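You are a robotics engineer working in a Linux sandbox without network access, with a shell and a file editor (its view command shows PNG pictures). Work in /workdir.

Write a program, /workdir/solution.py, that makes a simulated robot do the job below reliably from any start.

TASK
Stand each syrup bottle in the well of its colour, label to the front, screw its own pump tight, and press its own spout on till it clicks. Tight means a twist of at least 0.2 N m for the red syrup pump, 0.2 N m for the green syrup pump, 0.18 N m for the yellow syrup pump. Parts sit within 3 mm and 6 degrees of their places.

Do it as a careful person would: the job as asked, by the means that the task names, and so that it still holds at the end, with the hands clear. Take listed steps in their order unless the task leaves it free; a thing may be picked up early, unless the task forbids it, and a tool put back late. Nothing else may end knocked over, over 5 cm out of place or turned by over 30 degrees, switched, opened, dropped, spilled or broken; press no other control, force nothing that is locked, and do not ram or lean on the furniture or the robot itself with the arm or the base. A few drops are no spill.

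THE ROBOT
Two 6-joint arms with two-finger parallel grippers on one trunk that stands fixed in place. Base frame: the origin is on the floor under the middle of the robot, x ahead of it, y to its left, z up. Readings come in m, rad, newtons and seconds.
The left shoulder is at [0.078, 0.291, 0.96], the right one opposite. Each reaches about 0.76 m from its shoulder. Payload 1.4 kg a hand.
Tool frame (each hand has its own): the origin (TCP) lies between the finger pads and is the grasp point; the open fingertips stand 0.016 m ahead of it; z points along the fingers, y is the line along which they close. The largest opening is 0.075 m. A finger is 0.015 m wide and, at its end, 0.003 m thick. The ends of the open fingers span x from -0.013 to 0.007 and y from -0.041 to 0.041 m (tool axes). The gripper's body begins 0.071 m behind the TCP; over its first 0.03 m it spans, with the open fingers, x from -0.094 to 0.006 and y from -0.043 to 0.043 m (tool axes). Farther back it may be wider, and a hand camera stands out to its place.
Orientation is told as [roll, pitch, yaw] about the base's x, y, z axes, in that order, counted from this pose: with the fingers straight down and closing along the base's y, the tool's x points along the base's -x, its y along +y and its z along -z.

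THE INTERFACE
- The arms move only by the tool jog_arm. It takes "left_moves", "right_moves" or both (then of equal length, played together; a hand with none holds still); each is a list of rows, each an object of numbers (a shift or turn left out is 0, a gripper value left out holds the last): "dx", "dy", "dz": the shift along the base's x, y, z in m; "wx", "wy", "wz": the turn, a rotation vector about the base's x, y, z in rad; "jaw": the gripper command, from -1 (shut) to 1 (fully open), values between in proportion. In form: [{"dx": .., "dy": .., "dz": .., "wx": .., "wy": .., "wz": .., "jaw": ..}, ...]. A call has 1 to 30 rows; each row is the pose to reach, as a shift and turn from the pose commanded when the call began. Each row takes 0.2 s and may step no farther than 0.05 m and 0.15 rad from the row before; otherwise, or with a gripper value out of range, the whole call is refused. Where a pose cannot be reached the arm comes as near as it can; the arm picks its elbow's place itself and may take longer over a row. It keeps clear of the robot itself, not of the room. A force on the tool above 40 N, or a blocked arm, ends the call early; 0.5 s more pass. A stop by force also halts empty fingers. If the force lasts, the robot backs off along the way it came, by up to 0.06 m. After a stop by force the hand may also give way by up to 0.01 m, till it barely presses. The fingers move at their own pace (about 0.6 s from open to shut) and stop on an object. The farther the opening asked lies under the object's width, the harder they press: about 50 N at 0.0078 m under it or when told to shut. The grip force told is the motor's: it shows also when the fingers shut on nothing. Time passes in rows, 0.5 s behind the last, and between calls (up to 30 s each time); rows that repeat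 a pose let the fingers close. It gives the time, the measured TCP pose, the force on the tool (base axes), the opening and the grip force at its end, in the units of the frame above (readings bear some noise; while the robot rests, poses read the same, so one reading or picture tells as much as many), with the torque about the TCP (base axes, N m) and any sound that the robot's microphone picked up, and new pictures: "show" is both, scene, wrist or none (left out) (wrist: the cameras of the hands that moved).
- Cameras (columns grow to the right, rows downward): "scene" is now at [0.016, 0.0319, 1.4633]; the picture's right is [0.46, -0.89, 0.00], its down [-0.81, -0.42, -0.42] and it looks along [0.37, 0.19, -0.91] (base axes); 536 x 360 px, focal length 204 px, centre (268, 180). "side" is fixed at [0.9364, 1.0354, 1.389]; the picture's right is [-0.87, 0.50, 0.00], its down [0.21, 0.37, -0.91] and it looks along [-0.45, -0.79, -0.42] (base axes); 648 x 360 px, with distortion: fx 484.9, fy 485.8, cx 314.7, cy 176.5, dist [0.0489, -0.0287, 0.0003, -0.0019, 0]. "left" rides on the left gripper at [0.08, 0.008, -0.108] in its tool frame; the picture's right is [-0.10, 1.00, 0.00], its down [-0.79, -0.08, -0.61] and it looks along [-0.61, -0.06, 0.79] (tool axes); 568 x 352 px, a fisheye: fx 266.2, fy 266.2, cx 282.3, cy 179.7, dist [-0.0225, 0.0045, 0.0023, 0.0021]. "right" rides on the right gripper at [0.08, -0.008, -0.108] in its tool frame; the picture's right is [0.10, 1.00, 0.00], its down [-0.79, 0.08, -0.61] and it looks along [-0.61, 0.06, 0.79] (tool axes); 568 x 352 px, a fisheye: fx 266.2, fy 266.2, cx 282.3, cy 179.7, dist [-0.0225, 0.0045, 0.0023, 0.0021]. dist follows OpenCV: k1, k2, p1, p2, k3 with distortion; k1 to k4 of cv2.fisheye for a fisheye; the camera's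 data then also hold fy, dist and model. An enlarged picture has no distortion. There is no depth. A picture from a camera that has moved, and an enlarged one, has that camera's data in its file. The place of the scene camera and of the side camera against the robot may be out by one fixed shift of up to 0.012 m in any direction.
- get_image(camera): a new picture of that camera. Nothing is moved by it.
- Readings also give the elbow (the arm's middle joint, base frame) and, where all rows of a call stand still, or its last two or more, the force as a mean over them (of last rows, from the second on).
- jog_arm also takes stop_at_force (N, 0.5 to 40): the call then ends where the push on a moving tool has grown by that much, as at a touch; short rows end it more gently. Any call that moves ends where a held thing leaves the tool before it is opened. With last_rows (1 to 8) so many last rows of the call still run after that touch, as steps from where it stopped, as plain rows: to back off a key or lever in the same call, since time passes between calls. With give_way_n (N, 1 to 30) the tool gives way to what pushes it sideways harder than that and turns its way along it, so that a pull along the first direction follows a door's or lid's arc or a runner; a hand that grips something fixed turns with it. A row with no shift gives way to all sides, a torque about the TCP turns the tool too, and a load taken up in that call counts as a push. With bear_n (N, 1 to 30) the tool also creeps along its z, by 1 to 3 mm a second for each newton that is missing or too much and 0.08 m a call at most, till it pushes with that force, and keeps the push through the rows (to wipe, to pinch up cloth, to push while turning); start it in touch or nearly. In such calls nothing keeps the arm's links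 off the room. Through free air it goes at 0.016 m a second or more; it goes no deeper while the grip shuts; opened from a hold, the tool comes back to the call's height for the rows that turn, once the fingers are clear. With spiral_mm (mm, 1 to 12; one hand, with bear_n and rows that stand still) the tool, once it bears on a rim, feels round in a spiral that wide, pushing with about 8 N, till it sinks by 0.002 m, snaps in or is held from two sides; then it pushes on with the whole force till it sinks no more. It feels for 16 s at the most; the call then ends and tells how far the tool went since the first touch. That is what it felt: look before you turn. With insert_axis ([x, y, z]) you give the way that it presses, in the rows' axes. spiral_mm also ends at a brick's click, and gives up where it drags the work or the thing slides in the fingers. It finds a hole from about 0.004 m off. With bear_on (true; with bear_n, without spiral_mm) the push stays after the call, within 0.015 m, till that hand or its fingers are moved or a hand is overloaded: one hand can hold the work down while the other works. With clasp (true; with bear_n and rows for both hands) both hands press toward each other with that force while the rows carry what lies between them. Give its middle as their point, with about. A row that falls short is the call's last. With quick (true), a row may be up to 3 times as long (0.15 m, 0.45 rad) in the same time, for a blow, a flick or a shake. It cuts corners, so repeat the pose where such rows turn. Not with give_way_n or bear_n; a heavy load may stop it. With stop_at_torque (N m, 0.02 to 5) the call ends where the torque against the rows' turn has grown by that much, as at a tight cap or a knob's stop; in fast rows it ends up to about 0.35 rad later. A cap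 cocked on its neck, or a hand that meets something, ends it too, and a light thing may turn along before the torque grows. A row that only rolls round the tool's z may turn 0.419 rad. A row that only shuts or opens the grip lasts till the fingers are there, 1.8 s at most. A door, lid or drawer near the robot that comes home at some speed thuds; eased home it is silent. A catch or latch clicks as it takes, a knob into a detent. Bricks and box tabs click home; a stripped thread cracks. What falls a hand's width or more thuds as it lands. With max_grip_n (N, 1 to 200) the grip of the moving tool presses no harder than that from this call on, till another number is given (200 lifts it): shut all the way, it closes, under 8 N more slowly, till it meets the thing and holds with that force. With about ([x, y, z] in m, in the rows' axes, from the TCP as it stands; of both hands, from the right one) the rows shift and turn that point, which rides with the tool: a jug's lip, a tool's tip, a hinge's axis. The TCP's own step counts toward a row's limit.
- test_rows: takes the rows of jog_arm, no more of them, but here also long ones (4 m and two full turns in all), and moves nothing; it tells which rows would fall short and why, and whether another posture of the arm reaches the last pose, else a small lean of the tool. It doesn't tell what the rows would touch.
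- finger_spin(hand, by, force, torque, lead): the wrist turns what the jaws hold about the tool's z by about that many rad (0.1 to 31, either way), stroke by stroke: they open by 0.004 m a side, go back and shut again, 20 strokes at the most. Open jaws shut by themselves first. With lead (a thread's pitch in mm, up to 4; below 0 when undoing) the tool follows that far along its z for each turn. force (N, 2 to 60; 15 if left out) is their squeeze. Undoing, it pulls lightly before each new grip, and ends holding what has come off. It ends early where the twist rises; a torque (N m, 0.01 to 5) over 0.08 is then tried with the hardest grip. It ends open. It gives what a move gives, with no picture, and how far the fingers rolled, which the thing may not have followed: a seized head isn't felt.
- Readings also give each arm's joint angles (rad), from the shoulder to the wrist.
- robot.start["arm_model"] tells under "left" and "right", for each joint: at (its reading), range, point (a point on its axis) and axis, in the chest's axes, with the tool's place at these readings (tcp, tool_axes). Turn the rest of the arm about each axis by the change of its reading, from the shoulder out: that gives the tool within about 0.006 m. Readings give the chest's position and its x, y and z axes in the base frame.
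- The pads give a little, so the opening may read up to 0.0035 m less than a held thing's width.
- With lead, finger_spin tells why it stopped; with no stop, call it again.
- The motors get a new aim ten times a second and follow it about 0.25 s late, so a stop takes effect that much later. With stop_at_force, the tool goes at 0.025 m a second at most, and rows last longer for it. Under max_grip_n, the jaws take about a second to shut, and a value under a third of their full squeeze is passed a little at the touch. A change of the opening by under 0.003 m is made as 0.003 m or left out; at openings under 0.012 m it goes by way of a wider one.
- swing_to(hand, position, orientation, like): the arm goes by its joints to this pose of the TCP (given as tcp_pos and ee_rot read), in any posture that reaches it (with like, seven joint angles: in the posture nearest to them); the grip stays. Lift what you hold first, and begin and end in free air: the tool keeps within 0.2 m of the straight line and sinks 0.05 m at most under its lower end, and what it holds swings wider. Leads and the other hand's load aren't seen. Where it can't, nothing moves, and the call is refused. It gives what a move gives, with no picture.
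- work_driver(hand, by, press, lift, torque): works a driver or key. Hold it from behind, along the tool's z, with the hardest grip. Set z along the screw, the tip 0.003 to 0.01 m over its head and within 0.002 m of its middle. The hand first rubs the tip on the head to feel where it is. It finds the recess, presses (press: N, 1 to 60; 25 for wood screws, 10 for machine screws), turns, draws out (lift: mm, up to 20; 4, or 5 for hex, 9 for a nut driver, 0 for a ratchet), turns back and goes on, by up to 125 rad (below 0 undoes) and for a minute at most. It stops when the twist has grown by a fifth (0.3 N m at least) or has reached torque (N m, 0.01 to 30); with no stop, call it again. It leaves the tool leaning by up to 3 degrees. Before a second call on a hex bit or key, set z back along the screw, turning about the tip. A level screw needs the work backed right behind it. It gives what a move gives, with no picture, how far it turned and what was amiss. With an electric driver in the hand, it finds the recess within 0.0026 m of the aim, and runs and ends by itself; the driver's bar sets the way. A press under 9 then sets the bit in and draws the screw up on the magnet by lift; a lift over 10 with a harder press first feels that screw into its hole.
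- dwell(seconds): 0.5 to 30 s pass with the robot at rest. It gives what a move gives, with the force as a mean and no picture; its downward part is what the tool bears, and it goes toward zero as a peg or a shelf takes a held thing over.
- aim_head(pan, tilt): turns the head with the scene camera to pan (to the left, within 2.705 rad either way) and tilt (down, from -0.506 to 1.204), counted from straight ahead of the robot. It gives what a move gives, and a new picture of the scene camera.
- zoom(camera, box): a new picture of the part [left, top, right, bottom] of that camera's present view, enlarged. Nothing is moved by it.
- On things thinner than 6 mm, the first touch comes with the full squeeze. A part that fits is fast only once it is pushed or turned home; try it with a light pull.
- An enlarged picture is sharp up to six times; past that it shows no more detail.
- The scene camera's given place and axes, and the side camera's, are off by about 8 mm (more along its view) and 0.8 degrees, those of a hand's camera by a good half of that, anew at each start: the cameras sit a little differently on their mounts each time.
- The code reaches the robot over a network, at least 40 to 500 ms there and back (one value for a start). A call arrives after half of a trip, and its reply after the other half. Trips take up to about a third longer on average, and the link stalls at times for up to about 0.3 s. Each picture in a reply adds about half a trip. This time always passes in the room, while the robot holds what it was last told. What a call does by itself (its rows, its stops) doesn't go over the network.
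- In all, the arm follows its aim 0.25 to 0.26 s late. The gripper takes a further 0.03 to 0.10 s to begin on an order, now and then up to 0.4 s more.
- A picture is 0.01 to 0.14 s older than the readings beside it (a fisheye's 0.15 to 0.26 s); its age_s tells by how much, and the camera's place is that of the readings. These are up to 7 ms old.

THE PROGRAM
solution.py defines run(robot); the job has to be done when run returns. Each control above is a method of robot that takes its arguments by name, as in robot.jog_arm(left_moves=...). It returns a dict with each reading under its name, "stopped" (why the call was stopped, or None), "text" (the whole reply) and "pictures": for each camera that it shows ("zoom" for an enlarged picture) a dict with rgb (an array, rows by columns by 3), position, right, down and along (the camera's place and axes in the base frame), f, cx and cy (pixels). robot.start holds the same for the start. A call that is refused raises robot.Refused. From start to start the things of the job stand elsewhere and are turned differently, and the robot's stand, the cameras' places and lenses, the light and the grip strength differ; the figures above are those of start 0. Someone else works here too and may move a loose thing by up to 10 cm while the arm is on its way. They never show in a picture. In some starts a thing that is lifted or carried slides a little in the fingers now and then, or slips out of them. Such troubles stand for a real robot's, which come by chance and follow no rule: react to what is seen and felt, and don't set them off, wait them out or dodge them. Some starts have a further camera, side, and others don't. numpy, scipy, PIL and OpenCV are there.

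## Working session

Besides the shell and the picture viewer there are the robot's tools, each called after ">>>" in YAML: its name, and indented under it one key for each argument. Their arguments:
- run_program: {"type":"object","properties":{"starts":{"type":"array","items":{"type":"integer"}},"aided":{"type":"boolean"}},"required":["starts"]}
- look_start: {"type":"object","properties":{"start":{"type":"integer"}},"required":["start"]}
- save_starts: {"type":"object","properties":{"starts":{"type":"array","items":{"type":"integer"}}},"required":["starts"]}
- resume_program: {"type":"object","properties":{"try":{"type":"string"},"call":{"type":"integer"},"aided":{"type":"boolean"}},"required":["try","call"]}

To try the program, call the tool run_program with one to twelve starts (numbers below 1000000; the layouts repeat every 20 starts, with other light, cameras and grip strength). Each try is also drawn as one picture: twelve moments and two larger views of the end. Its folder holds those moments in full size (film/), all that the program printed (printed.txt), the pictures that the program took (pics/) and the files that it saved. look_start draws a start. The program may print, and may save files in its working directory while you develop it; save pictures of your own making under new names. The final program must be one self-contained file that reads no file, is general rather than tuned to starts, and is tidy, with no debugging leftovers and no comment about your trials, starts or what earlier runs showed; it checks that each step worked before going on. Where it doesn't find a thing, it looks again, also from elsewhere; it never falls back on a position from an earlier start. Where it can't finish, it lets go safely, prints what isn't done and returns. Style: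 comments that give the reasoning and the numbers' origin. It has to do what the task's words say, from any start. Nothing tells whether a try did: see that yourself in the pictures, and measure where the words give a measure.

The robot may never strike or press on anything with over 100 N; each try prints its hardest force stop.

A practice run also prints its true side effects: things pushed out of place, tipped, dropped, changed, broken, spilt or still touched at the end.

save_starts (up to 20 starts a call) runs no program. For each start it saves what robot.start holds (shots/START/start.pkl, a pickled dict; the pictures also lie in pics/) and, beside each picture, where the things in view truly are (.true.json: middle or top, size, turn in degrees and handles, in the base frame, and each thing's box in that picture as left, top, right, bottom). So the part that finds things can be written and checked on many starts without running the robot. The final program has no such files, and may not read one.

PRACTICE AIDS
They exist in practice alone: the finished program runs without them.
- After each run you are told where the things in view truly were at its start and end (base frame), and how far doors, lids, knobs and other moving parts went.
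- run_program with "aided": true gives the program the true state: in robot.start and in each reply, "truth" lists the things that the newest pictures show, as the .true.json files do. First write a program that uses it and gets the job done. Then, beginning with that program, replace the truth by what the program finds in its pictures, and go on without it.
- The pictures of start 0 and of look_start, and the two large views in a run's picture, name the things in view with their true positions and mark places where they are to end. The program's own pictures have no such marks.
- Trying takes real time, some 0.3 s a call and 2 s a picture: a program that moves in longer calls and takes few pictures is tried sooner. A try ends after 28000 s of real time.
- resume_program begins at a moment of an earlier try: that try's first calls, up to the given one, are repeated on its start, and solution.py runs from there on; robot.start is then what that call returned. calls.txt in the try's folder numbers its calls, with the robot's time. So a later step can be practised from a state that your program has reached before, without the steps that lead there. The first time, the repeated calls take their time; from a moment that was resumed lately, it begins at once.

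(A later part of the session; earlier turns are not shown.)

>>> run_program:
  starts: [120,121,122,123,124,125,126,127,128,129,130,131]

```text
start 120: the program ran to its end; ended at 2276 s after 1040 calls; force stops 0; side effects: none; picture: runs/045_start120/film.png
truly, at the start (base frame, m): syrup stand middle [0.437, 0.131, 0.749], turned -140.0 degrees; red syrup bottle middle [0.436, 0.424, 0.794], turned -83.0 degrees; green syrup bottle middle [0.531, 0.356, 0.794], turned -83.0 degrees; yellow syrup bottle middle [0.363, 0.334, 0.794], turned -83.0 degrees; red syrup pump middle [0.532, -0.193, 0.807], turned -90.0 degrees; red pump spout middle [0.36, -0.108, 0.745], turned -90.0 degrees; green syrup pump middle [0.362, -0.192, 0.807], turned -90.0 degrees; green pump spout middle [0.473, -0.108, 0.745], turned 173.0 degrees; yellow syrup pump middle [0.447, -0.192, 0.807], turned -90.0 degrees; yellow pump spout middle [0.53, -0.109, 0.745], turned -90.0 degrees; syrup bottle tray middle [0.442, 0.384, 0.735], turned -83.0 degrees; syrup pump tray middle [0.448, -0.15, 0.781], turned -90.0 degrees
truly, at the end (base frame, m): syrup stand middle [0.437, 0.131, 0.749], turned -140.0 degrees; red syrup bottle middle [0.293, 0.316, 0.762], turned -91.0 degrees; green syrup bottle middle [0.437, 0.131, 0.799], turned -139.0 degrees; yellow syrup bottle middle [0.371, 0.076, 0.799], turned -141.0 degrees; red syrup pump middle [0.312, 0.315, 0.765], turned 61.0 degrees; red pump spout middle [0.38, 0.311, 0.789], turned -90.0 degrees; green syrup pump middle [0.437, 0.131, 0.818], turned -49.0 degrees; green pump spout middle [0.43, 0.143, 0.889], turned -152.0 degrees; yellow syrup pump middle [0.371, 0.076, 0.818], turned -51.0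 degrees; yellow pump spout middle [0.361, 0.087, 0.889], turned -137.0 degrees; syrup bottle tray middle [0.442, 0.384, 0.735], turned -83.0 degrees
no arm can take the red pump to its place
no arm can take the red pump to its place
the red spout is not seen in the fingers
the red pump is not where it was
no arm can take the red spout to its place
the red spout is not seen in the fingers
no arm can take the red spout to its place
the red spout is not seen in the fingers
no arm can take the red spout to its place
the red spout is not seen in the fingers
no arm can take the red spout to its place
no arm can take the red spout to its place
no arm can take the red spout to its place
the green spout does not click
the stand is not where it was
the green spout has clicked, but seems 1 mm and 12 degrees off
Not in place: the red spout

start 121: the program ran to its end; ended at 2142 s after 882 calls; force stops 0; side effects: none; picture: runs/045_start121/film.png
truly, at the start (base frame, m): syrup stand middle [0.419, 0.119, 0.749], turned 162.0 degrees; red syrup bottle middle [0.431, 0.446, 0.794], turned -77.0 degrees; green syrup bottle middle [0.532, 0.387, 0.794], turned -77.0 degrees; yellow syrup bottle middle [0.366, 0.349, 0.794], turned -77.0 degrees; red syrup pump middle [0.518, -0.133, 0.807], turned -87.0 degrees; red pump spout middle [0.342, -0.058, 0.745], turned -87.0 degrees; green syrup pump middle [0.349, -0.141, 0.807], turned -87.0 degrees; green pump spout middle [0.427, -0.053, 0.745], turned -87.0 degrees; yellow syrup pump middle [0.433, -0.137, 0.807], turned -87.0 degrees; yellow pump spout middle [0.512, -0.049, 0.745], turned -87.0 degrees; syrup bottle tray middle [0.44, 0.407, 0.735], turned -77.0 degrees; syrup pump tray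 middle [0.431, -0.095, 0.781], turned -87.0 degrees
truly, at the end (base frame, m): syrup stand middle [0.419, 0.119, 0.749], turned 162.0 degrees; red syrup bottle middle [0.5, 0.093, 0.799], turned 160.0 degrees; green syrup bottle middle [0.419, 0.119, 0.799], turned 160.0 degrees; yellow syrup bottle middle [0.338, 0.145, 0.799], turned 161.0 degrees; red syrup pump middle [0.5, 0.093, 0.818], turned -81.0 degrees; red pump spout middle [0.504, 0.107, 0.889], turned 163.0 degrees; green syrup pump middle [0.419, 0.119, 0.818], turned -95.0 degrees; green pump spout middle [0.423, 0.133, 0.889], turned 163.0 degrees; yellow syrup pump middle [0.338, 0.145, 0.818], turned -36.0 degrees; yellow pump spout middle [0.343, 0.159, 0.889], turned 162.0 degrees; syrup bottle tray middle [0.44, 0.407, 0.735], turned -77.0 degrees
All three bottles are done.

start 122: the program ran to its end; ended at 1655 s after 825 calls; force stops 0; side effects: none; picture: runs/045_start122/film.png
truly, at the start (base frame, m): syrup stand middle [0.493, 0.066, 0.749], turned -119.0 degrees; red syrup bottle middle [0.478, 0.369, 0.794], turned -101.0 degrees; green syrup bottle middle [0.547, 0.274, 0.794], turned -101.0 degrees; yellow syrup bottle middle [0.38, 0.306, 0.794], turned -101.0 degrees; red syrup pump middle [0.568, -0.222, 0.807], turned -86.0 degrees; red pump spout middle [0.389, -0.152, 0.745], turned -86.0 degrees; green syrup pump middle [0.398, -0.236, 0.807], turned -86.0 degrees; green pump spout middle [0.474, -0.145, 0.745], turned -86.0 degrees; yellow syrup pump middle [0.483, -0.229, 0.807], turned -86.0 degrees; yellow pump spout middle [0.559, -0.139, 0.745], turned -86.0 degrees; syrup pump tray middle [0.48, -0.187, 0.781], turned -86.0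 degrees; syrup bottle tray middle [0.471, 0.329, 0.735], turned -101.0 degrees
truly, at the end (base frame, m): syrup stand middle [0.493, 0.066, 0.749], turned -119.0 degrees; red syrup bottle middle [0.534, 0.14, 0.799], turned -121.0 degrees; green syrup bottle middle [0.493, 0.066, 0.799], turned -120.0 degrees; yellow syrup bottle middle [0.451, -0.008, 0.799], turned -121.0 degrees; red syrup pump middle [0.534, 0.14, 0.818], turned -91.0 degrees; red pump spout middle [0.522, 0.148, 0.889], turned -121.0 degrees; green syrup pump middle [0.493, 0.066, 0.818], turned -60.0 degrees; green pump spout middle [0.48, 0.073, 0.889], turned -119.0 degrees; yellow syrup pump middle [0.451, -0.008, 0.818], turned -62.0 degrees; yellow pump spout middle [0.439, -0.001, 0.889], turned -119.0 degrees; syrup bottle tray middle [0.471, 0.329, 0.736], turned -101.0 degrees
All three bottles are done.

start 123: the program ran to its end; ended at 1676 s after 872 calls; force stops 0; side effects: none; picture: runs/045_start123/film.png
truly, at the start (base frame, m): syrup stand middle [0.48, 0.014, 0.749], turned -139.0 degrees; red syrup bottle middle [0.493, 0.319, 0.794], turned -87.0 degrees; green syrup bottle middle [0.582, 0.244, 0.794], turned -87.0 degrees; yellow syrup bottle middle [0.412, 0.235, 0.794], turned -87.0 degrees; red syrup pump middle [0.587, -0.269, 0.807], turned -94.0 degrees; red pump spout middle [0.42, -0.173, 0.745], turned -94.0 degrees; green syrup pump middle [0.417, -0.257, 0.807], turned -94.0 degrees; green pump spout middle [0.515, -0.196, 0.745], turned -77.0 degrees; yellow syrup pump middle [0.502, -0.263, 0.807], turned -94.0 degrees; yellow pump spout middle [0.59, -0.185, 0.745], turned -94.0 degrees; syrup bottle tray middle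 [0.495, 0.279, 0.735], turned -87.0 degrees
truly, at the end (base frame, m): syrup stand middle [0.48, 0.014, 0.749], turned -139.0 degrees; red syrup bottle middle [0.544, 0.069, 0.799], turned -140.0 degrees; green syrup bottle middle [0.48, 0.014, 0.799], turned -141.0 degrees; yellow syrup bottle middle [0.415, -0.041, 0.799], turned -140.0 degrees; red syrup pump middle [0.544, 0.069, 0.818], turned -81.0 degrees; red pump spout middle [0.535, 0.08, 0.889], turned -139.0 degrees; green syrup pump middle [0.48, 0.014, 0.818], turned -51.0 degrees; green pump spout middle [0.47, 0.025, 0.889], turned -139.0 degrees; yellow syrup pump middle [0.415, -0.041, 0.818], turned -50.0 degrees; yellow pump spout middle [0.406, -0.03, 0.889], turned -140.0 degrees; syrup bottle tray middle [0.495, 0.279, 0.736], turned -87.0 degrees; syrup pump tray middle [0.505, -0.222, 0.781], turned -94.0 degrees
All three bottles are done.

start 124: the program ran to its end; ended at 1980 s after 889 calls; force stops 0; side effects: none; picture: runs/045_start124/film.png
truly, at the start (base frame, m): syrup stand middle [0.518, 0.104, 0.749], turned -93.0 degrees; red syrup bottle middle [0.468, 0.394, 0.794], turned -86.0 degrees; green syrup bottle middle [0.558, 0.32, 0.794], turned -86.0 degrees; yellow syrup bottle middle [0.388, 0.308, 0.794], turned -86.0 degrees; red syrup pump middle [0.57, -0.177, 0.807], turned -90.0 degrees; red pump spout middle [0.397, -0.093, 0.745], turned -90.0 degrees; green syrup pump middle [0.4, -0.177, 0.807], turned -90.0 degrees; green pump spout middle [0.482, -0.093, 0.745], turned -90.0 degrees; yellow syrup pump middle [0.485, -0.177, 0.807], turned -90.0 degrees; yellow pump spout middle [0.567, -0.093, 0.745], turned -90.0 degrees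; syrup pump tray middle [0.485, -0.135, 0.781], turned -90.0 degrees; syrup bottle tray middle [0.47, 0.354, 0.735], turned -86.0 degrees
truly, at the end (base frame, m): syrup stand middle [0.518, 0.104, 0.749], turned -93.0 degrees; red syrup bottle middle [0.523, 0.189, 0.799], turned -94.0 degrees; green syrup bottle middle [0.518, 0.103, 0.799], turned -93.0 degrees; yellow syrup bottle middle [0.514, 0.019, 0.799], turned -93.0 degrees; red syrup pump middle [0.523, 0.189, 0.818], turned -93.0 degrees; red pump spout middle [0.508, 0.189, 0.889], turned -93.0 degrees; green syrup pump middle [0.518, 0.103, 0.818], turned -49.0 degrees; green pump spout middle [0.504, 0.104, 0.889], turned -94.0 degrees; yellow syrup pump middle [0.514, 0.019, 0.818], turned -62.0 degrees; yellow pump spout middle [0.5, 0.02, 0.889], turned -92.0 degrees; syrup bottle tray middle [0.47, 0.354, 0.736], turned -86.0 degrees
no arm can take the red pump to its place
no arm can take the red pump to its place
All three bottles are done.

start 125: the program ran to its end; ended at 2037 s after 974 calls; force stops 0; side effects: none; picture: runs/045_start125/film.png
truly, at the start (base frame, m): syrup stand middle [0.504, 0.044, 0.749], turned -138.0 degrees; red syrup bottle middle [0.506, 0.338, 0.794], turned -93.0 degrees; green syrup bottle middle [0.587, 0.254, 0.794], turned -93.0 degrees; yellow syrup bottle middle [0.417, 0.262, 0.794], turned -93.0 degrees; red syrup pump middle [0.622, -0.225, 0.807], turned -89.0 degrees; red pump spout middle [0.448, -0.144, 0.745], turned -89.0 degrees; green syrup pump middle [0.452, -0.228, 0.807], turned -89.0 degrees; green pump spout middle [0.546, -0.147, 0.745], turned 170.0 degrees; yellow syrup pump middle [0.537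, -0.226, 0.807], turned -89.0 degrees; yellow pump spout middle [0.618, -0.141, 0.745], turned -89.0 degrees; syrup bottle tray middle [0.504, 0.298, 0.735], turned -93.0 degrees
truly, at the end (base frame, m): syrup stand middle [0.504, 0.044, 0.749], turned -138.0 degrees; red syrup bottle middle [0.567, 0.1, 0.799], turned -139.0 degrees; green syrup bottle middle [0.504, 0.044, 0.799], turned -139.0 degrees; yellow syrup bottle middle [0.441, -0.013, 0.799], turned -139.0 degrees; red syrup pump middle [0.567, 0.1, 0.818], turned -109.0 degrees; red pump spout middle [0.557, 0.111, 0.889], turned -138.0 degrees; green syrup pump middle [0.504, 0.044, 0.818], turned -49.0 degrees; green pump spout middle [0.494, 0.055, 0.889], turned -137.0 degrees; yellow syrup pump middle [0.441, -0.013, 0.818], turned -49.0 degrees; yellow pump spout middle [0.431, -0.002, 0.889], turned -138.0 degrees; syrup bottle tray middle [0.504, 0.298, 0.736], turned -93.0 degrees
the red bottle is not where it was
the red bottle is not where it was
All three bottles are done.

start 126: the program ran to its end; ended at 1612 s after 798 calls; force stops 0; side effects: none; picture: runs/045_start126/film.png
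truly, at the start (base frame, m): syrup stand middle [0.441, 0.068, 0.749], turned -65.0 degrees; red syrup bottle middle [0.474, 0.365, 0.794], turned -88.0 degrees; green syrup bottle middle [0.563, 0.288, 0.794], turned -88.0 degrees; yellow syrup bottle middle [0.393, 0.281, 0.794], turned -88.0 degrees; red syrup pump middle [0.574, -0.229, 0.807], turned -86.0 degrees; red pump spout middle [0.397, -0.156, 0.745], turned -86.0 degrees; green syrup pump middle [0.405, -0.239, 0.807], turned -86.0 degrees; green pump spout middle [0.482, -0.15, 0.745], turned -86.0 degrees; yellow syrup pump middle [0.49, -0.234, 0.807], turned -86.0 degrees; yellow pump spout middle [0.567, -0.145, 0.745], turned -86.0 degrees; syrup pump tray middle [0.487, -0.192, 0.781], turned -86.0 degrees; syrup bottle tray middle [0.476, 0.325, 0.735], turned -88.0 degrees
truly, at the end (base frame, m): syrup stand middle [0.441, 0.068, 0.749], turned -65.0 degrees; red syrup bottle middle [0.405, 0.145, 0.799], turned -66.0 degrees; green syrup bottle middle [0.441, 0.068, 0.799], turned -67.0 degrees; yellow syrup bottle middle [0.478, -0.008, 0.799], turned -65.0 degrees; red syrup pump middle [0.405, 0.145, 0.818], turned -67.0 degrees; red pump spout middle [0.392, 0.139, 0.889], turned -65.0 degrees; green syrup pump middle [0.441, 0.068, 0.818], turned -37.0 degrees; green pump spout middle [0.428, 0.062, 0.889], turned -65.0 degrees; yellow syrup pump middle [0.478, -0.008, 0.818], turned -50.0 degrees; yellow pump spout middle [0.465, -0.014, 0.889], turned -65.0 degrees; syrup bottle tray middle [0.476, 0.325, 0.736], turned -88.0 degrees; syrup pump tray middle [0.488, -0.193, 0.782], turned -86.0 degrees
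All three bottles are done.

start 127: the program ran to its end; ended at 1727 s after 870 calls; force stops 0; side effects: none; picture: runs/045_start127/film.png
truly, at the start (base frame, m): syrup stand middle [0.481, 0.117, 0.749], turned -67.0 degrees; red syrup bottle middle [0.479, 0.419, 0.794], turned -96.0 degrees; green syrup bottle middle [0.555, 0.331, 0.794], turned -96.0 degrees; yellow syrup bottle middle [0.386, 0.348, 0.794], turned -96.0 degrees; red syrup pump middle [0.577, -0.18, 0.807], turned -90.0 degrees; red pump spout middle [0.404, -0.097, 0.745], turned -90.0 degrees; green syrup pump middle [0.407, -0.181, 0.807], turned -90.0 degrees; green pump spout middle [0.494, -0.097, 0.745], turned 19.0 degrees; yellow syrup pump middle [0.492, -0.18, 0.807], turned -90.0 degrees; yellow pump spout middle [0.574, -0.096, 0.745], turned -90.0 degrees; syrup bottle tray middle [0.475, 0.379, 0.735], turned -96.0 degrees
truly, at the end (base frame, m): syrup stand middle [0.481, 0.117, 0.749], turned -67.0 degrees; red syrup bottle middle [0.447, 0.195, 0.799], turned -69.0 degrees; green syrup bottle middle [0.481, 0.117, 0.799], turned -69.0 degrees; yellow syrup bottle middle [0.515, 0.039, 0.799], turned -67.0 degrees; red syrup pump middle [0.447, 0.195, 0.818], turned -69.0 degrees; red pump spout middle [0.434, 0.189, 0.889], turned -67.0 degrees; green syrup pump middle [0.481, 0.117, 0.818], turned -39.0 degrees; green pump spout middle [0.468, 0.111, 0.889], turned -67.0 degrees; yellow syrup pump middle [0.515, 0.039, 0.818], turned -67.0 degrees; yellow pump spout middle [0.501, 0.033, 0.889], turned -66.0 degrees; syrup bottle tray middle [0.475, 0.379, 0.736], turned -96.0 degrees
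the stand is not where it was
All three bottles are done.

start 128: the program ran to its end; ended at 1693 s after 864 calls; force stops 0; side effects: none; picture: runs/045_start128/film.png
truly, at the start (base frame, m): syrup stand middle [0.446, 0.067, 0.749], turned 26.0 degrees; red syrup bottle middle [0.495, 0.362, 0.794], turned -85.0 degrees; green syrup bottle middle [0.586, 0.29, 0.794], turned -85.0 degrees; yellow syrup bottle middle [0.417, 0.275, 0.794], turned -85.0 degrees; red syrup pump middle [0.567, -0.211, 0.807], turned -88.0 degrees; red pump spout middle [0.392, -0.133, 0.745], turned -88.0 degrees; green syrup pump middle [0.397, -0.217, 0.807], turned -88.0 degrees; green pump spout middle [0.477, -0.13, 0.745], turned -88.0 degrees; yellow syrup pump middle [0.482, -0.214, 0.807], turned -88.0 degrees; yellow pump spout middle [0.562, -0.127, 0.745], turned -88.0 degrees; syrup bottle tray middle [0.498, 0.322, 0.735], turned -85.0 degrees; syrup pump tray middle [0.481, -0.172, 0.781], turned -88.0 degrees
truly, at the end (base frame, m): syrup stand middle [0.446, 0.067, 0.749], turned 26.0 degrees; red syrup bottle middle [0.37, 0.03, 0.799], turned 24.0 degrees; green syrup bottle middle [0.446, 0.067, 0.799], turned 24.0 degrees; yellow syrup bottle middle [0.523, 0.105, 0.799], turned 25.0 degrees; red syrup pump middle [0.37, 0.03, 0.818], turned -65.0 degrees; red pump spout middle [0.376, 0.017, 0.889], turned 26.0 degrees; green syrup pump middle [0.446, 0.067, 0.818], turned -51.0 degrees; green pump spout middle [0.452, 0.054, 0.889], turned 26.0 degrees; yellow syrup pump middle [0.523, 0.105, 0.818], turned -110.0 degrees; yellow pump spout middle [0.53, 0.092, 0.889], turned 27.0 degrees; syrup bottle tray middle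 [0.498, 0.322, 0.736], turned -85.0 degrees
All three bottles are done.

start 129: the program ran to its end; ended at 1782 s after 855 calls; force stops 0; side effects: none; picture: runs/045_start129/film.png
truly, at the start (base frame, m): syrup stand middle [0.437, 0.11, 0.749], turned -131.0 degrees; red syrup bottle middle [0.475, 0.425, 0.794], turned -86.0 degrees; green syrup bottle middle [0.566, 0.352, 0.794], turned -86.0 degrees; yellow syrup bottle middle [0.396, 0.338, 0.794], turned -86.0 degrees; red syrup pump middle [0.57, -0.177, 0.807], turned -90.0 degrees; red pump spout middle [0.397, -0.093, 0.745], turned -90.0 degrees; green syrup pump middle [0.4, -0.177, 0.807], turned -90.0 degrees; green pump spout middle [0.476, -0.095, 0.745], turned -128.0 degrees; yellow syrup pump middle [0.485, -0.177, 0.807], turned -90.0 degrees; yellow pump spout middle [0.567, -0.093, 0.745], turned -90.0 degrees; syrup bottle tray middle [0.478, 0.385, 0.735], turned -86.0 degrees; syrup pump tray middle [0.485, -0.135, 0.781], turned -90.0 degrees
truly, at the end (base frame, m): syrup stand middle [0.438, 0.11, 0.749], turned -131.0 degrees; red syrup bottle middle [0.493, 0.174, 0.799], turned -133.0 degrees; green syrup bottle middle [0.438, 0.11, 0.799], turned -131.0 degrees; yellow syrup bottle middle [0.382, 0.045, 0.799], turned -131.0 degrees; red syrup pump middle [0.493, 0.174, 0.818], turned -72.0 degrees; red pump spout middle [0.482, 0.184, 0.889], turned -131.0 degrees; green syrup pump middle [0.438, 0.11, 0.818], turned -42.0 degrees; green pump spout middle [0.427, 0.12, 0.889], turned -131.0 degrees; yellow syrup pump middle [0.382, 0.045, 0.818], turned -40.0 degrees; yellow pump spout middle [0.371, 0.055, 0.889], turned -131.0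 degrees; syrup bottle tray middle [0.478, 0.385, 0.736], turned -86.0 degrees
All three bottles are done.

start 130: the program ran to its end; ended at 1850 s after 913 calls; force stops 0; side effects: none; picture: runs/045_start130/film.png
truly, at the start (base frame, m): syrup stand middle [0.445, 0.164, 0.749], turned -87.0 degrees; red syrup bottle middle [0.423, 0.465, 0.794], turned -97.0 degrees; green syrup bottle middle [0.497, 0.375, 0.794], turned -97.0 degrees; yellow syrup bottle middle [0.329, 0.396, 0.794], turned -97.0 degrees; red syrup pump middle [0.527, -0.135, 0.807], turned -93.0 degrees; red pump spout middle [0.358, -0.043, 0.745], turned -93.0 degrees; green syrup pump middle [0.357, -0.127, 0.807], turned -93.0 degrees; green pump spout middle [0.443, -0.047, 0.745], turned -93.0 degrees; yellow syrup pump middle [0.442, -0.131, 0.807], turned -93.0 degrees; yellow pump spout middle [0.528, -0.051, 0.745], turned -93.0 degrees; syrup bottle tray middle [0.418, 0.425, 0.735], turned -97.0 degrees; syrup pump tray middle [0.444, -0.089, 0.781], turned -93.0 degrees; syrup bar leaflet middle [0.704, 0.207, 0.863], turned -92.0 degrees
truly, at the end (base frame, m): syrup stand middle [0.445, 0.164, 0.749], turned -87.0 degrees; red syrup bottle middle [0.441, 0.249, 0.799], turned -89.0 degrees; green syrup bottle middle [0.446, 0.164, 0.799], turned -89.0 degrees; yellow syrup bottle middle [0.45, 0.078, 0.799], turned -88.0 degrees; red syrup pump middle [0.441, 0.249, 0.818], turned -104.0 degrees; red pump spout middle [0.427, 0.248, 0.889], turned -87.0 degrees; green syrup pump middle [0.446, 0.164, 0.818], turned -103.0 degrees; green pump spout middle [0.431, 0.163, 0.889], turned -88.0 degrees; yellow syrup pump middle [0.45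, 0.078, 0.818], turned -43.0 degrees; yellow pump spout middle [0.435, 0.078, 0.889], turned -88.0 degrees; syrup bottle tray middle [0.418, 0.425, 0.736], turned -97.0 degrees
the left arm does not reach far enough
the left arm does not reach far enough
the left arm does not reach far enough
All three bottles are done.

start 131: the program ran to its end; ended at 2339 s after 937 calls; force stops 0; side effects: none; picture: runs/045_start131/film.png
truly, at the start (base frame, m): syrup stand middle [0.388, 0.147, 0.749], turned 0.0 degrees; red syrup bottle middle [0.446, 0.401, 0.794], turned -86.0 degrees; green syrup bottle middle [0.537, 0.328, 0.794], turned -86.0 degrees; yellow syrup bottle middle [0.368, 0.315, 0.794], turned -86.0 degrees; red syrup pump middle [0.529, -0.186, 0.807], turned -93.0 degrees; red pump spout middle [0.36, -0.094, 0.745], turned -93.0 degrees; green syrup pump middle [0.359, -0.178, 0.807], turned -93.0 degrees; green pump spout middle [0.446, -0.095, 0.745], turned 149.0 degrees; yellow syrup pump middle [0.444, -0.182, 0.807], turned -93.0 degrees; yellow pump spout middle [0.53, -0.102, 0.745], turned -93.0 degrees; syrup bottle tray middle [0.449, 0.361, 0.735], turned -86.0 degrees; syrup pump tray middle [0.446, -0.14, 0.781], turned -93.0 degrees
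truly, at the end (base frame, m): syrup stand middle [0.388, 0.147, 0.749], turned 0.0 degrees; red syrup bottle middle [0.303, 0.148, 0.799], turned -1.0 degrees; green syrup bottle middle [0.388, 0.147, 0.799], turned -2.0 degrees; yellow syrup bottle middle [0.472, 0.147, 0.799], turned -2.0 degrees; red syrup pump middle [0.303, 0.148, 0.818], turned -31.0 degrees; red pump spout middle [0.303, 0.133, 0.889], turned 0.0 degrees; green syrup pump middle [0.388, 0.147, 0.818], turned -47.0 degrees; green pump spout middle [0.427, 0.368, 0.743], turned 168.0 degrees; yellow syrup pump middle [0.472, 0.147, 0.818], turned 0.0 degrees; yellow pump spout middle [0.472, 0.133, 0.889], turned -1.0 degrees; syrup bottle tray middle [0.449, 0.361, 0.736], turned -86.0 degrees
the green spout is not where it was
the green spout is not where it was
the green spout is not where it was
the green spout is not where it was
the green spout is not where it was
the green spout is not where it was
the green spout is not where it was
the green spout is not where it was
Not in place: the green spout
```

```bash
cd /workdir; cat dev/seg.sh; cat dev/fv.py; grep -nE "STEP|SAID|SLID|SEEN" runs/045_start120/log.txt | grep -v "SEEN the .* pump" | cut -c1-170 | tail -60
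```

```text
#!/bin/bash
# seg.sh RUN from to : the log between two call numbers
python3 - "$@" <<'P'
import sys,re,glob
run,a,b=sys.argv[1],int(sys.argv[2]),int(sys.argv[3]); n=0
for l in open(glob.glob(f'/workdir/runs/{run}*/log.txt')[0]):
    m=re.search(r'#(\d+)',l)
    if m: n=int(m.group(1))
    if a<=n<=b and not (' track ' in l or ' seek ' in l):
        if len(sys.argv)<5: l=re.sub(r' at \[[^]]*\]','',l); l=re.sub(r' T \[[^]]*\]','',l)
        l=re.sub(r' +',' ',l.rstrip()); l=re.sub(r' \d\.\d\ds$','',l); print(l[:210])
P
# fv.py RUN fit indices... : draws the fits
from lib import *
import sys,os
def load(run):
    f=open(glob.glob(f'/workdir/runs/{run}*/fits.pkl')[0],'rb'); F=[];P={}
    while True:
        try: x=pickle.load(f)
        except Exception: return F,P
        if x[0]=='pic': P[x[1]]=x[2]
        elif x[0]=='fit': F.append(x[1])
        else: return x
def view_of(F,P,i):
    n,name,sh,E,free,tries,f,op=F[i]; p=dict(P[n]); p['rgb']=cv2.imdecode(p['rgb'],1); v=View(p)
    v.open=cv2.imdecode(op,0) if bytes(op[1:4])==b'PNG' else np.unpackbits(op)[:v.open.size].reshape(v.open.shape)
    return v,name,[Piece(np.float64(x[0]),*x[1:]) for x in sh],E,free,tries,Fit(*(tuple(f)+(0,))[:4])
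if __name__=='__main__':
    F,P=load(sys.argv[1]); ims=[]; a=sys.argv[2:]; idx=[]
    for x in a: idx+=list(range(int(x.split('-')[0]),int(x.split('-')[-1])+1))
    for i in idx:
        if i>=len(F): break
        v,name,sh,E,free,tries,f=view_of(F,P,i)
        ims.append(draw(v,[(sh,f.pose if f.pose is not None else E)],f'{i} {name} {f.score:.2f}'))
    n=len(ims); grid(ims,min(n,3) if n<=6 else 4,1 if n<=3 else 0.8 if n<=6 else 0.62)
87:STEP take #19 the red bottle [444.57 431.49 734.  ] left az 7 tilt 20
100:STEP into_well #31 the red bottle to the stand [509.93 194.96 739.  ] left az -50 tilt 20
131:SEEN the red bottle [ -0.72  84.91 -27.43] yaw 0.1
140:STEP take #55 the green bottle [538.65 363.69 734.  ] left az 8 tilt 20
156:STEP into_well #70 the green bottle to the stand [444.85 140.15 739.  ] left az -50 tilt 20
187:SEEN the green bottle [ -0.96  -0.28 -27.63] yaw -0.0
195:STEP take #94 the yellow bottle [371.11 341.61 734.  ] left az 7 tilt 20
207:STEP into_well #105 the yellow bottle to the stand [379.86  85.43 739.  ] left az -49 tilt 21
238:SEEN the yellow bottle [ -0.71 -84.67 -27.65] yaw 1.0
245:SAID no arm can take the red pump to its place
251:SAID no arm can take the red pump to its place
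257:STEP take #135 the green pump [ 370.02 -179.98  833.  ] right az -0 tilt 35
278:STEP into_hole #153 the green pump to the green bottle [444.75 140.21 853.  ] right az 40 tilt 34
336:STEP tighten #187 the green pump
506:STEP take #338 the yellow pump [ 455.44 -180.43  833.  ] right az -0 tilt 35
527:STEP into_hole #356 the yellow pump to the yellow bottle [379.96  85.64 853.  ] right az 40 tilt 34
584:STEP tighten #389 the yellow pump
734:STEP take #521 the red pump [ 540.65 -180.74  833.  ] right az -0 tilt 30
755:STEP into_hole #539 the red pump to the rack [ 370.65 -180.06  833.  ] right az -0 tilt 30
795:STEP take #563 the red pump [ 371.24 -180.16  833.  ] left az -45 tilt 40
824:STEP into_hole #581 the red pump to the red bottle [510.02 195.18 853.  ] left az 10 tilt 39
894:STEP tighten #611 the red pump
1059:STEP take #757 the red spout [384.79 -97.07 734.  ] left az -0 tilt 30
1072:STEP onto_stem #769 the red spout to the red pump [509.93 195.1  878.  ] left az -50 tilt 30
1165:SAID the red spout is not seen in the fingers
1167:STEP onto_stem #801 the red spout to the red pump [509.93 195.1  878.  ] left az -52 tilt 32
1179:SLID #803 the red spout [-1.47  0.02  1.58] [ 0.32 21.72  2.76]
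1209:SLID #814 the red spout [ 5.08  0.17 -0.  ] [-5.33  0.64  0.04]
1211:SAID the red pump is not where it was
1224:SAID no arm can take the red spout to its place
1225:STEP onto_stem #819 the red spout to the red pump [510.22 195.02 878.  ] left az -55 tilt 54
1249:SAID the red spout is not seen in the fingers
1250:SAID no arm can take the red spout to its place
1251:STEP onto_stem #823 the red spout to the red pump [510.22 195.02 878.  ] left az -55 tilt 54
1263:SAID the red spout is not seen in the fingers
1264:SAID no arm can take the red spout to its place
1265:STEP onto_stem #825 the red spout to the red pump [510.22 195.02 878.  ] left az -55 tilt 54
1277:SAID the red spout is not seen in the fingers
1278:SAID no arm can take the red spout to its place
1279:SAID no arm can take the red spout to its place
1280:SAID no arm can take the red spout to its place
1328:STEP take #846 the green spout [ 479.68 -110.98  734.  ] left az -96 tilt 40
1350:SLID #858 the green spout [-0.93  0.3  -0.52] [-9.16 -0.21 -0.04]
1351:STEP onto_stem #858 the green spout to the green pump [445.07 140.46 878.  ] left az -50 tilt 39
1385:STEP press_home #876 the green spout to the green pump [445.07 140.46 878.  ] left az -50 tilt 39
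1399:SEEN the green spout [-0.18 -0.03 35.33] yaw -0.1
1400:SAID the green spout does not click
1513:STEP take #923 the green spout [444.9  140.28 879.33] left az -10 tilt 30
1521:SAID the stand is not where it was
1573:STEP take #944 the yellow spout [554.14 -97.51 734.  ] left az -19 tilt 50
1587:STEP onto_stem #957 the yellow spout to the yellow pump [379.97  85.78 878.  ] left az -69 tilt 51
1622:STEP press_home #976 the yellow spout to the yellow pump [379.97  85.78 878.  ] left az -68 tilt 54
1631:SEEN the yellow spout [-0.84 -0.5  33.78] yaw 3.3
1749:STEP take #1018 the green spout [444.94 140.21 879.33] left az -10 tilt 30
1764:STEP press_home #1032 the green spout to the green pump [444.94 140.21 879.33] left az -12 tilt 30
1772:SEEN the green spout [ 0.13 -0.43 34.21] yaw -11.7
1773:SAID the green spout has clicked, but seems 1 mm and 12 degrees off
1775:SAID Not in place: the red spout
```

```bash
cd /workdir; grep -nE "STEP|SAID|SLID|SEEN" runs/045_start131/log.txt | grep -v "SEEN the .* pump" | cut -c1-170 | tail -36
```

```text
439:STEP take #169 the yellow pump [ 456.5  -199.96  833.  ] left az -63 tilt 45
461:STEP into_hole #188 the yellow pump to the yellow bottle [482.97 134.17 853.  ] left az 30 tilt 45
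507:STEP tighten #216 the yellow pump
648:STEP take #339 the green pump [ 371.42 -196.08  833.  ] right az -3 tilt 40
669:STEP into_hole #357 the green pump to the green bottle [398.03 134.14 853.  ] right az 45 tilt 40
721:STEP tighten #388 the green pump
864:STEP take #513 the red pump [ 541.6  -203.93  833.  ] right az -3 tilt 35
887:STEP into_hole #533 the red pump to the red bottle [313.04 134.15 853.  ] right az 60 tilt 35
939:STEP tighten #564 the red pump
1096:STEP take #702 the yellow spout [ 560.02 -119.3   734.  ] left az -43 tilt 40
1113:STEP onto_stem #718 the yellow spout to the yellow pump [483.23 134.14 878.  ] left az 51 tilt 41
1160:STEP press_home #734 the yellow spout to the yellow pump [483.23 134.14 878.  ] left az 50 tilt 41
1169:SEEN the yellow spout [ 0.25 -0.28 34.52] yaw -0.8
1175:STEP take #746 the green spout [ 450.64 -123.88  734.  ] left az -81 tilt 30
1191:STEP set_down #761 the green spout to None [520. 375. 734.] left az -50 tilt 30
1205:STEP take #773 the green spout [515.9  365.87 734.  ] left az 91 tilt 20
1212:SAID the green spout is not where it was
1235:STEP take #793 the green spout [419.84 350.33 734.  ] left az 102 tilt 10
1238:SAID the green spout is not where it was
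1259:STEP take #807 the red spout [ 386.22 -110.82  734.  ] right az -43 tilt 30
1272:STEP onto_stem #819 the red spout to the red pump [313.12 134.26 878.  ] right az 50 tilt 31
1306:STEP press_home #837 the red spout to the red pump [313.12 134.26 878.  ] right az 50 tilt 31
1314:SEEN the red spout [-0.28 -0.01 34.05] yaw 0.2
1369:STEP take #878 the green spout [419.83 349.56 734.  ] left az 82 tilt 20
1372:SAID the green spout is not where it was
1394:STEP take #891 the green spout [435.62 344.65 734.  ] left az 88 tilt 20
1399:SAID the green spout is not where it was
1421:STEP take #906 the green spout [435.61 342.73 734.  ] left az 75 tilt 20
1430:SAID the green spout is not where it was
1441:STEP take #920 the green spout [427.93 344.61 734.  ] left az 85 tilt 30
1444:SAID the green spout is not where it was
1453:STEP take #926 the green spout [427.86 344.82 734.  ] left az 97 tilt 30
1458:SAID the green spout is not where it was
1467:STEP take #934 the green spout [427.85 344.82 734.  ] left az 97 tilt 30
1470:SAID the green spout is not where it was
1472:SAID Not in place: the green spout
```

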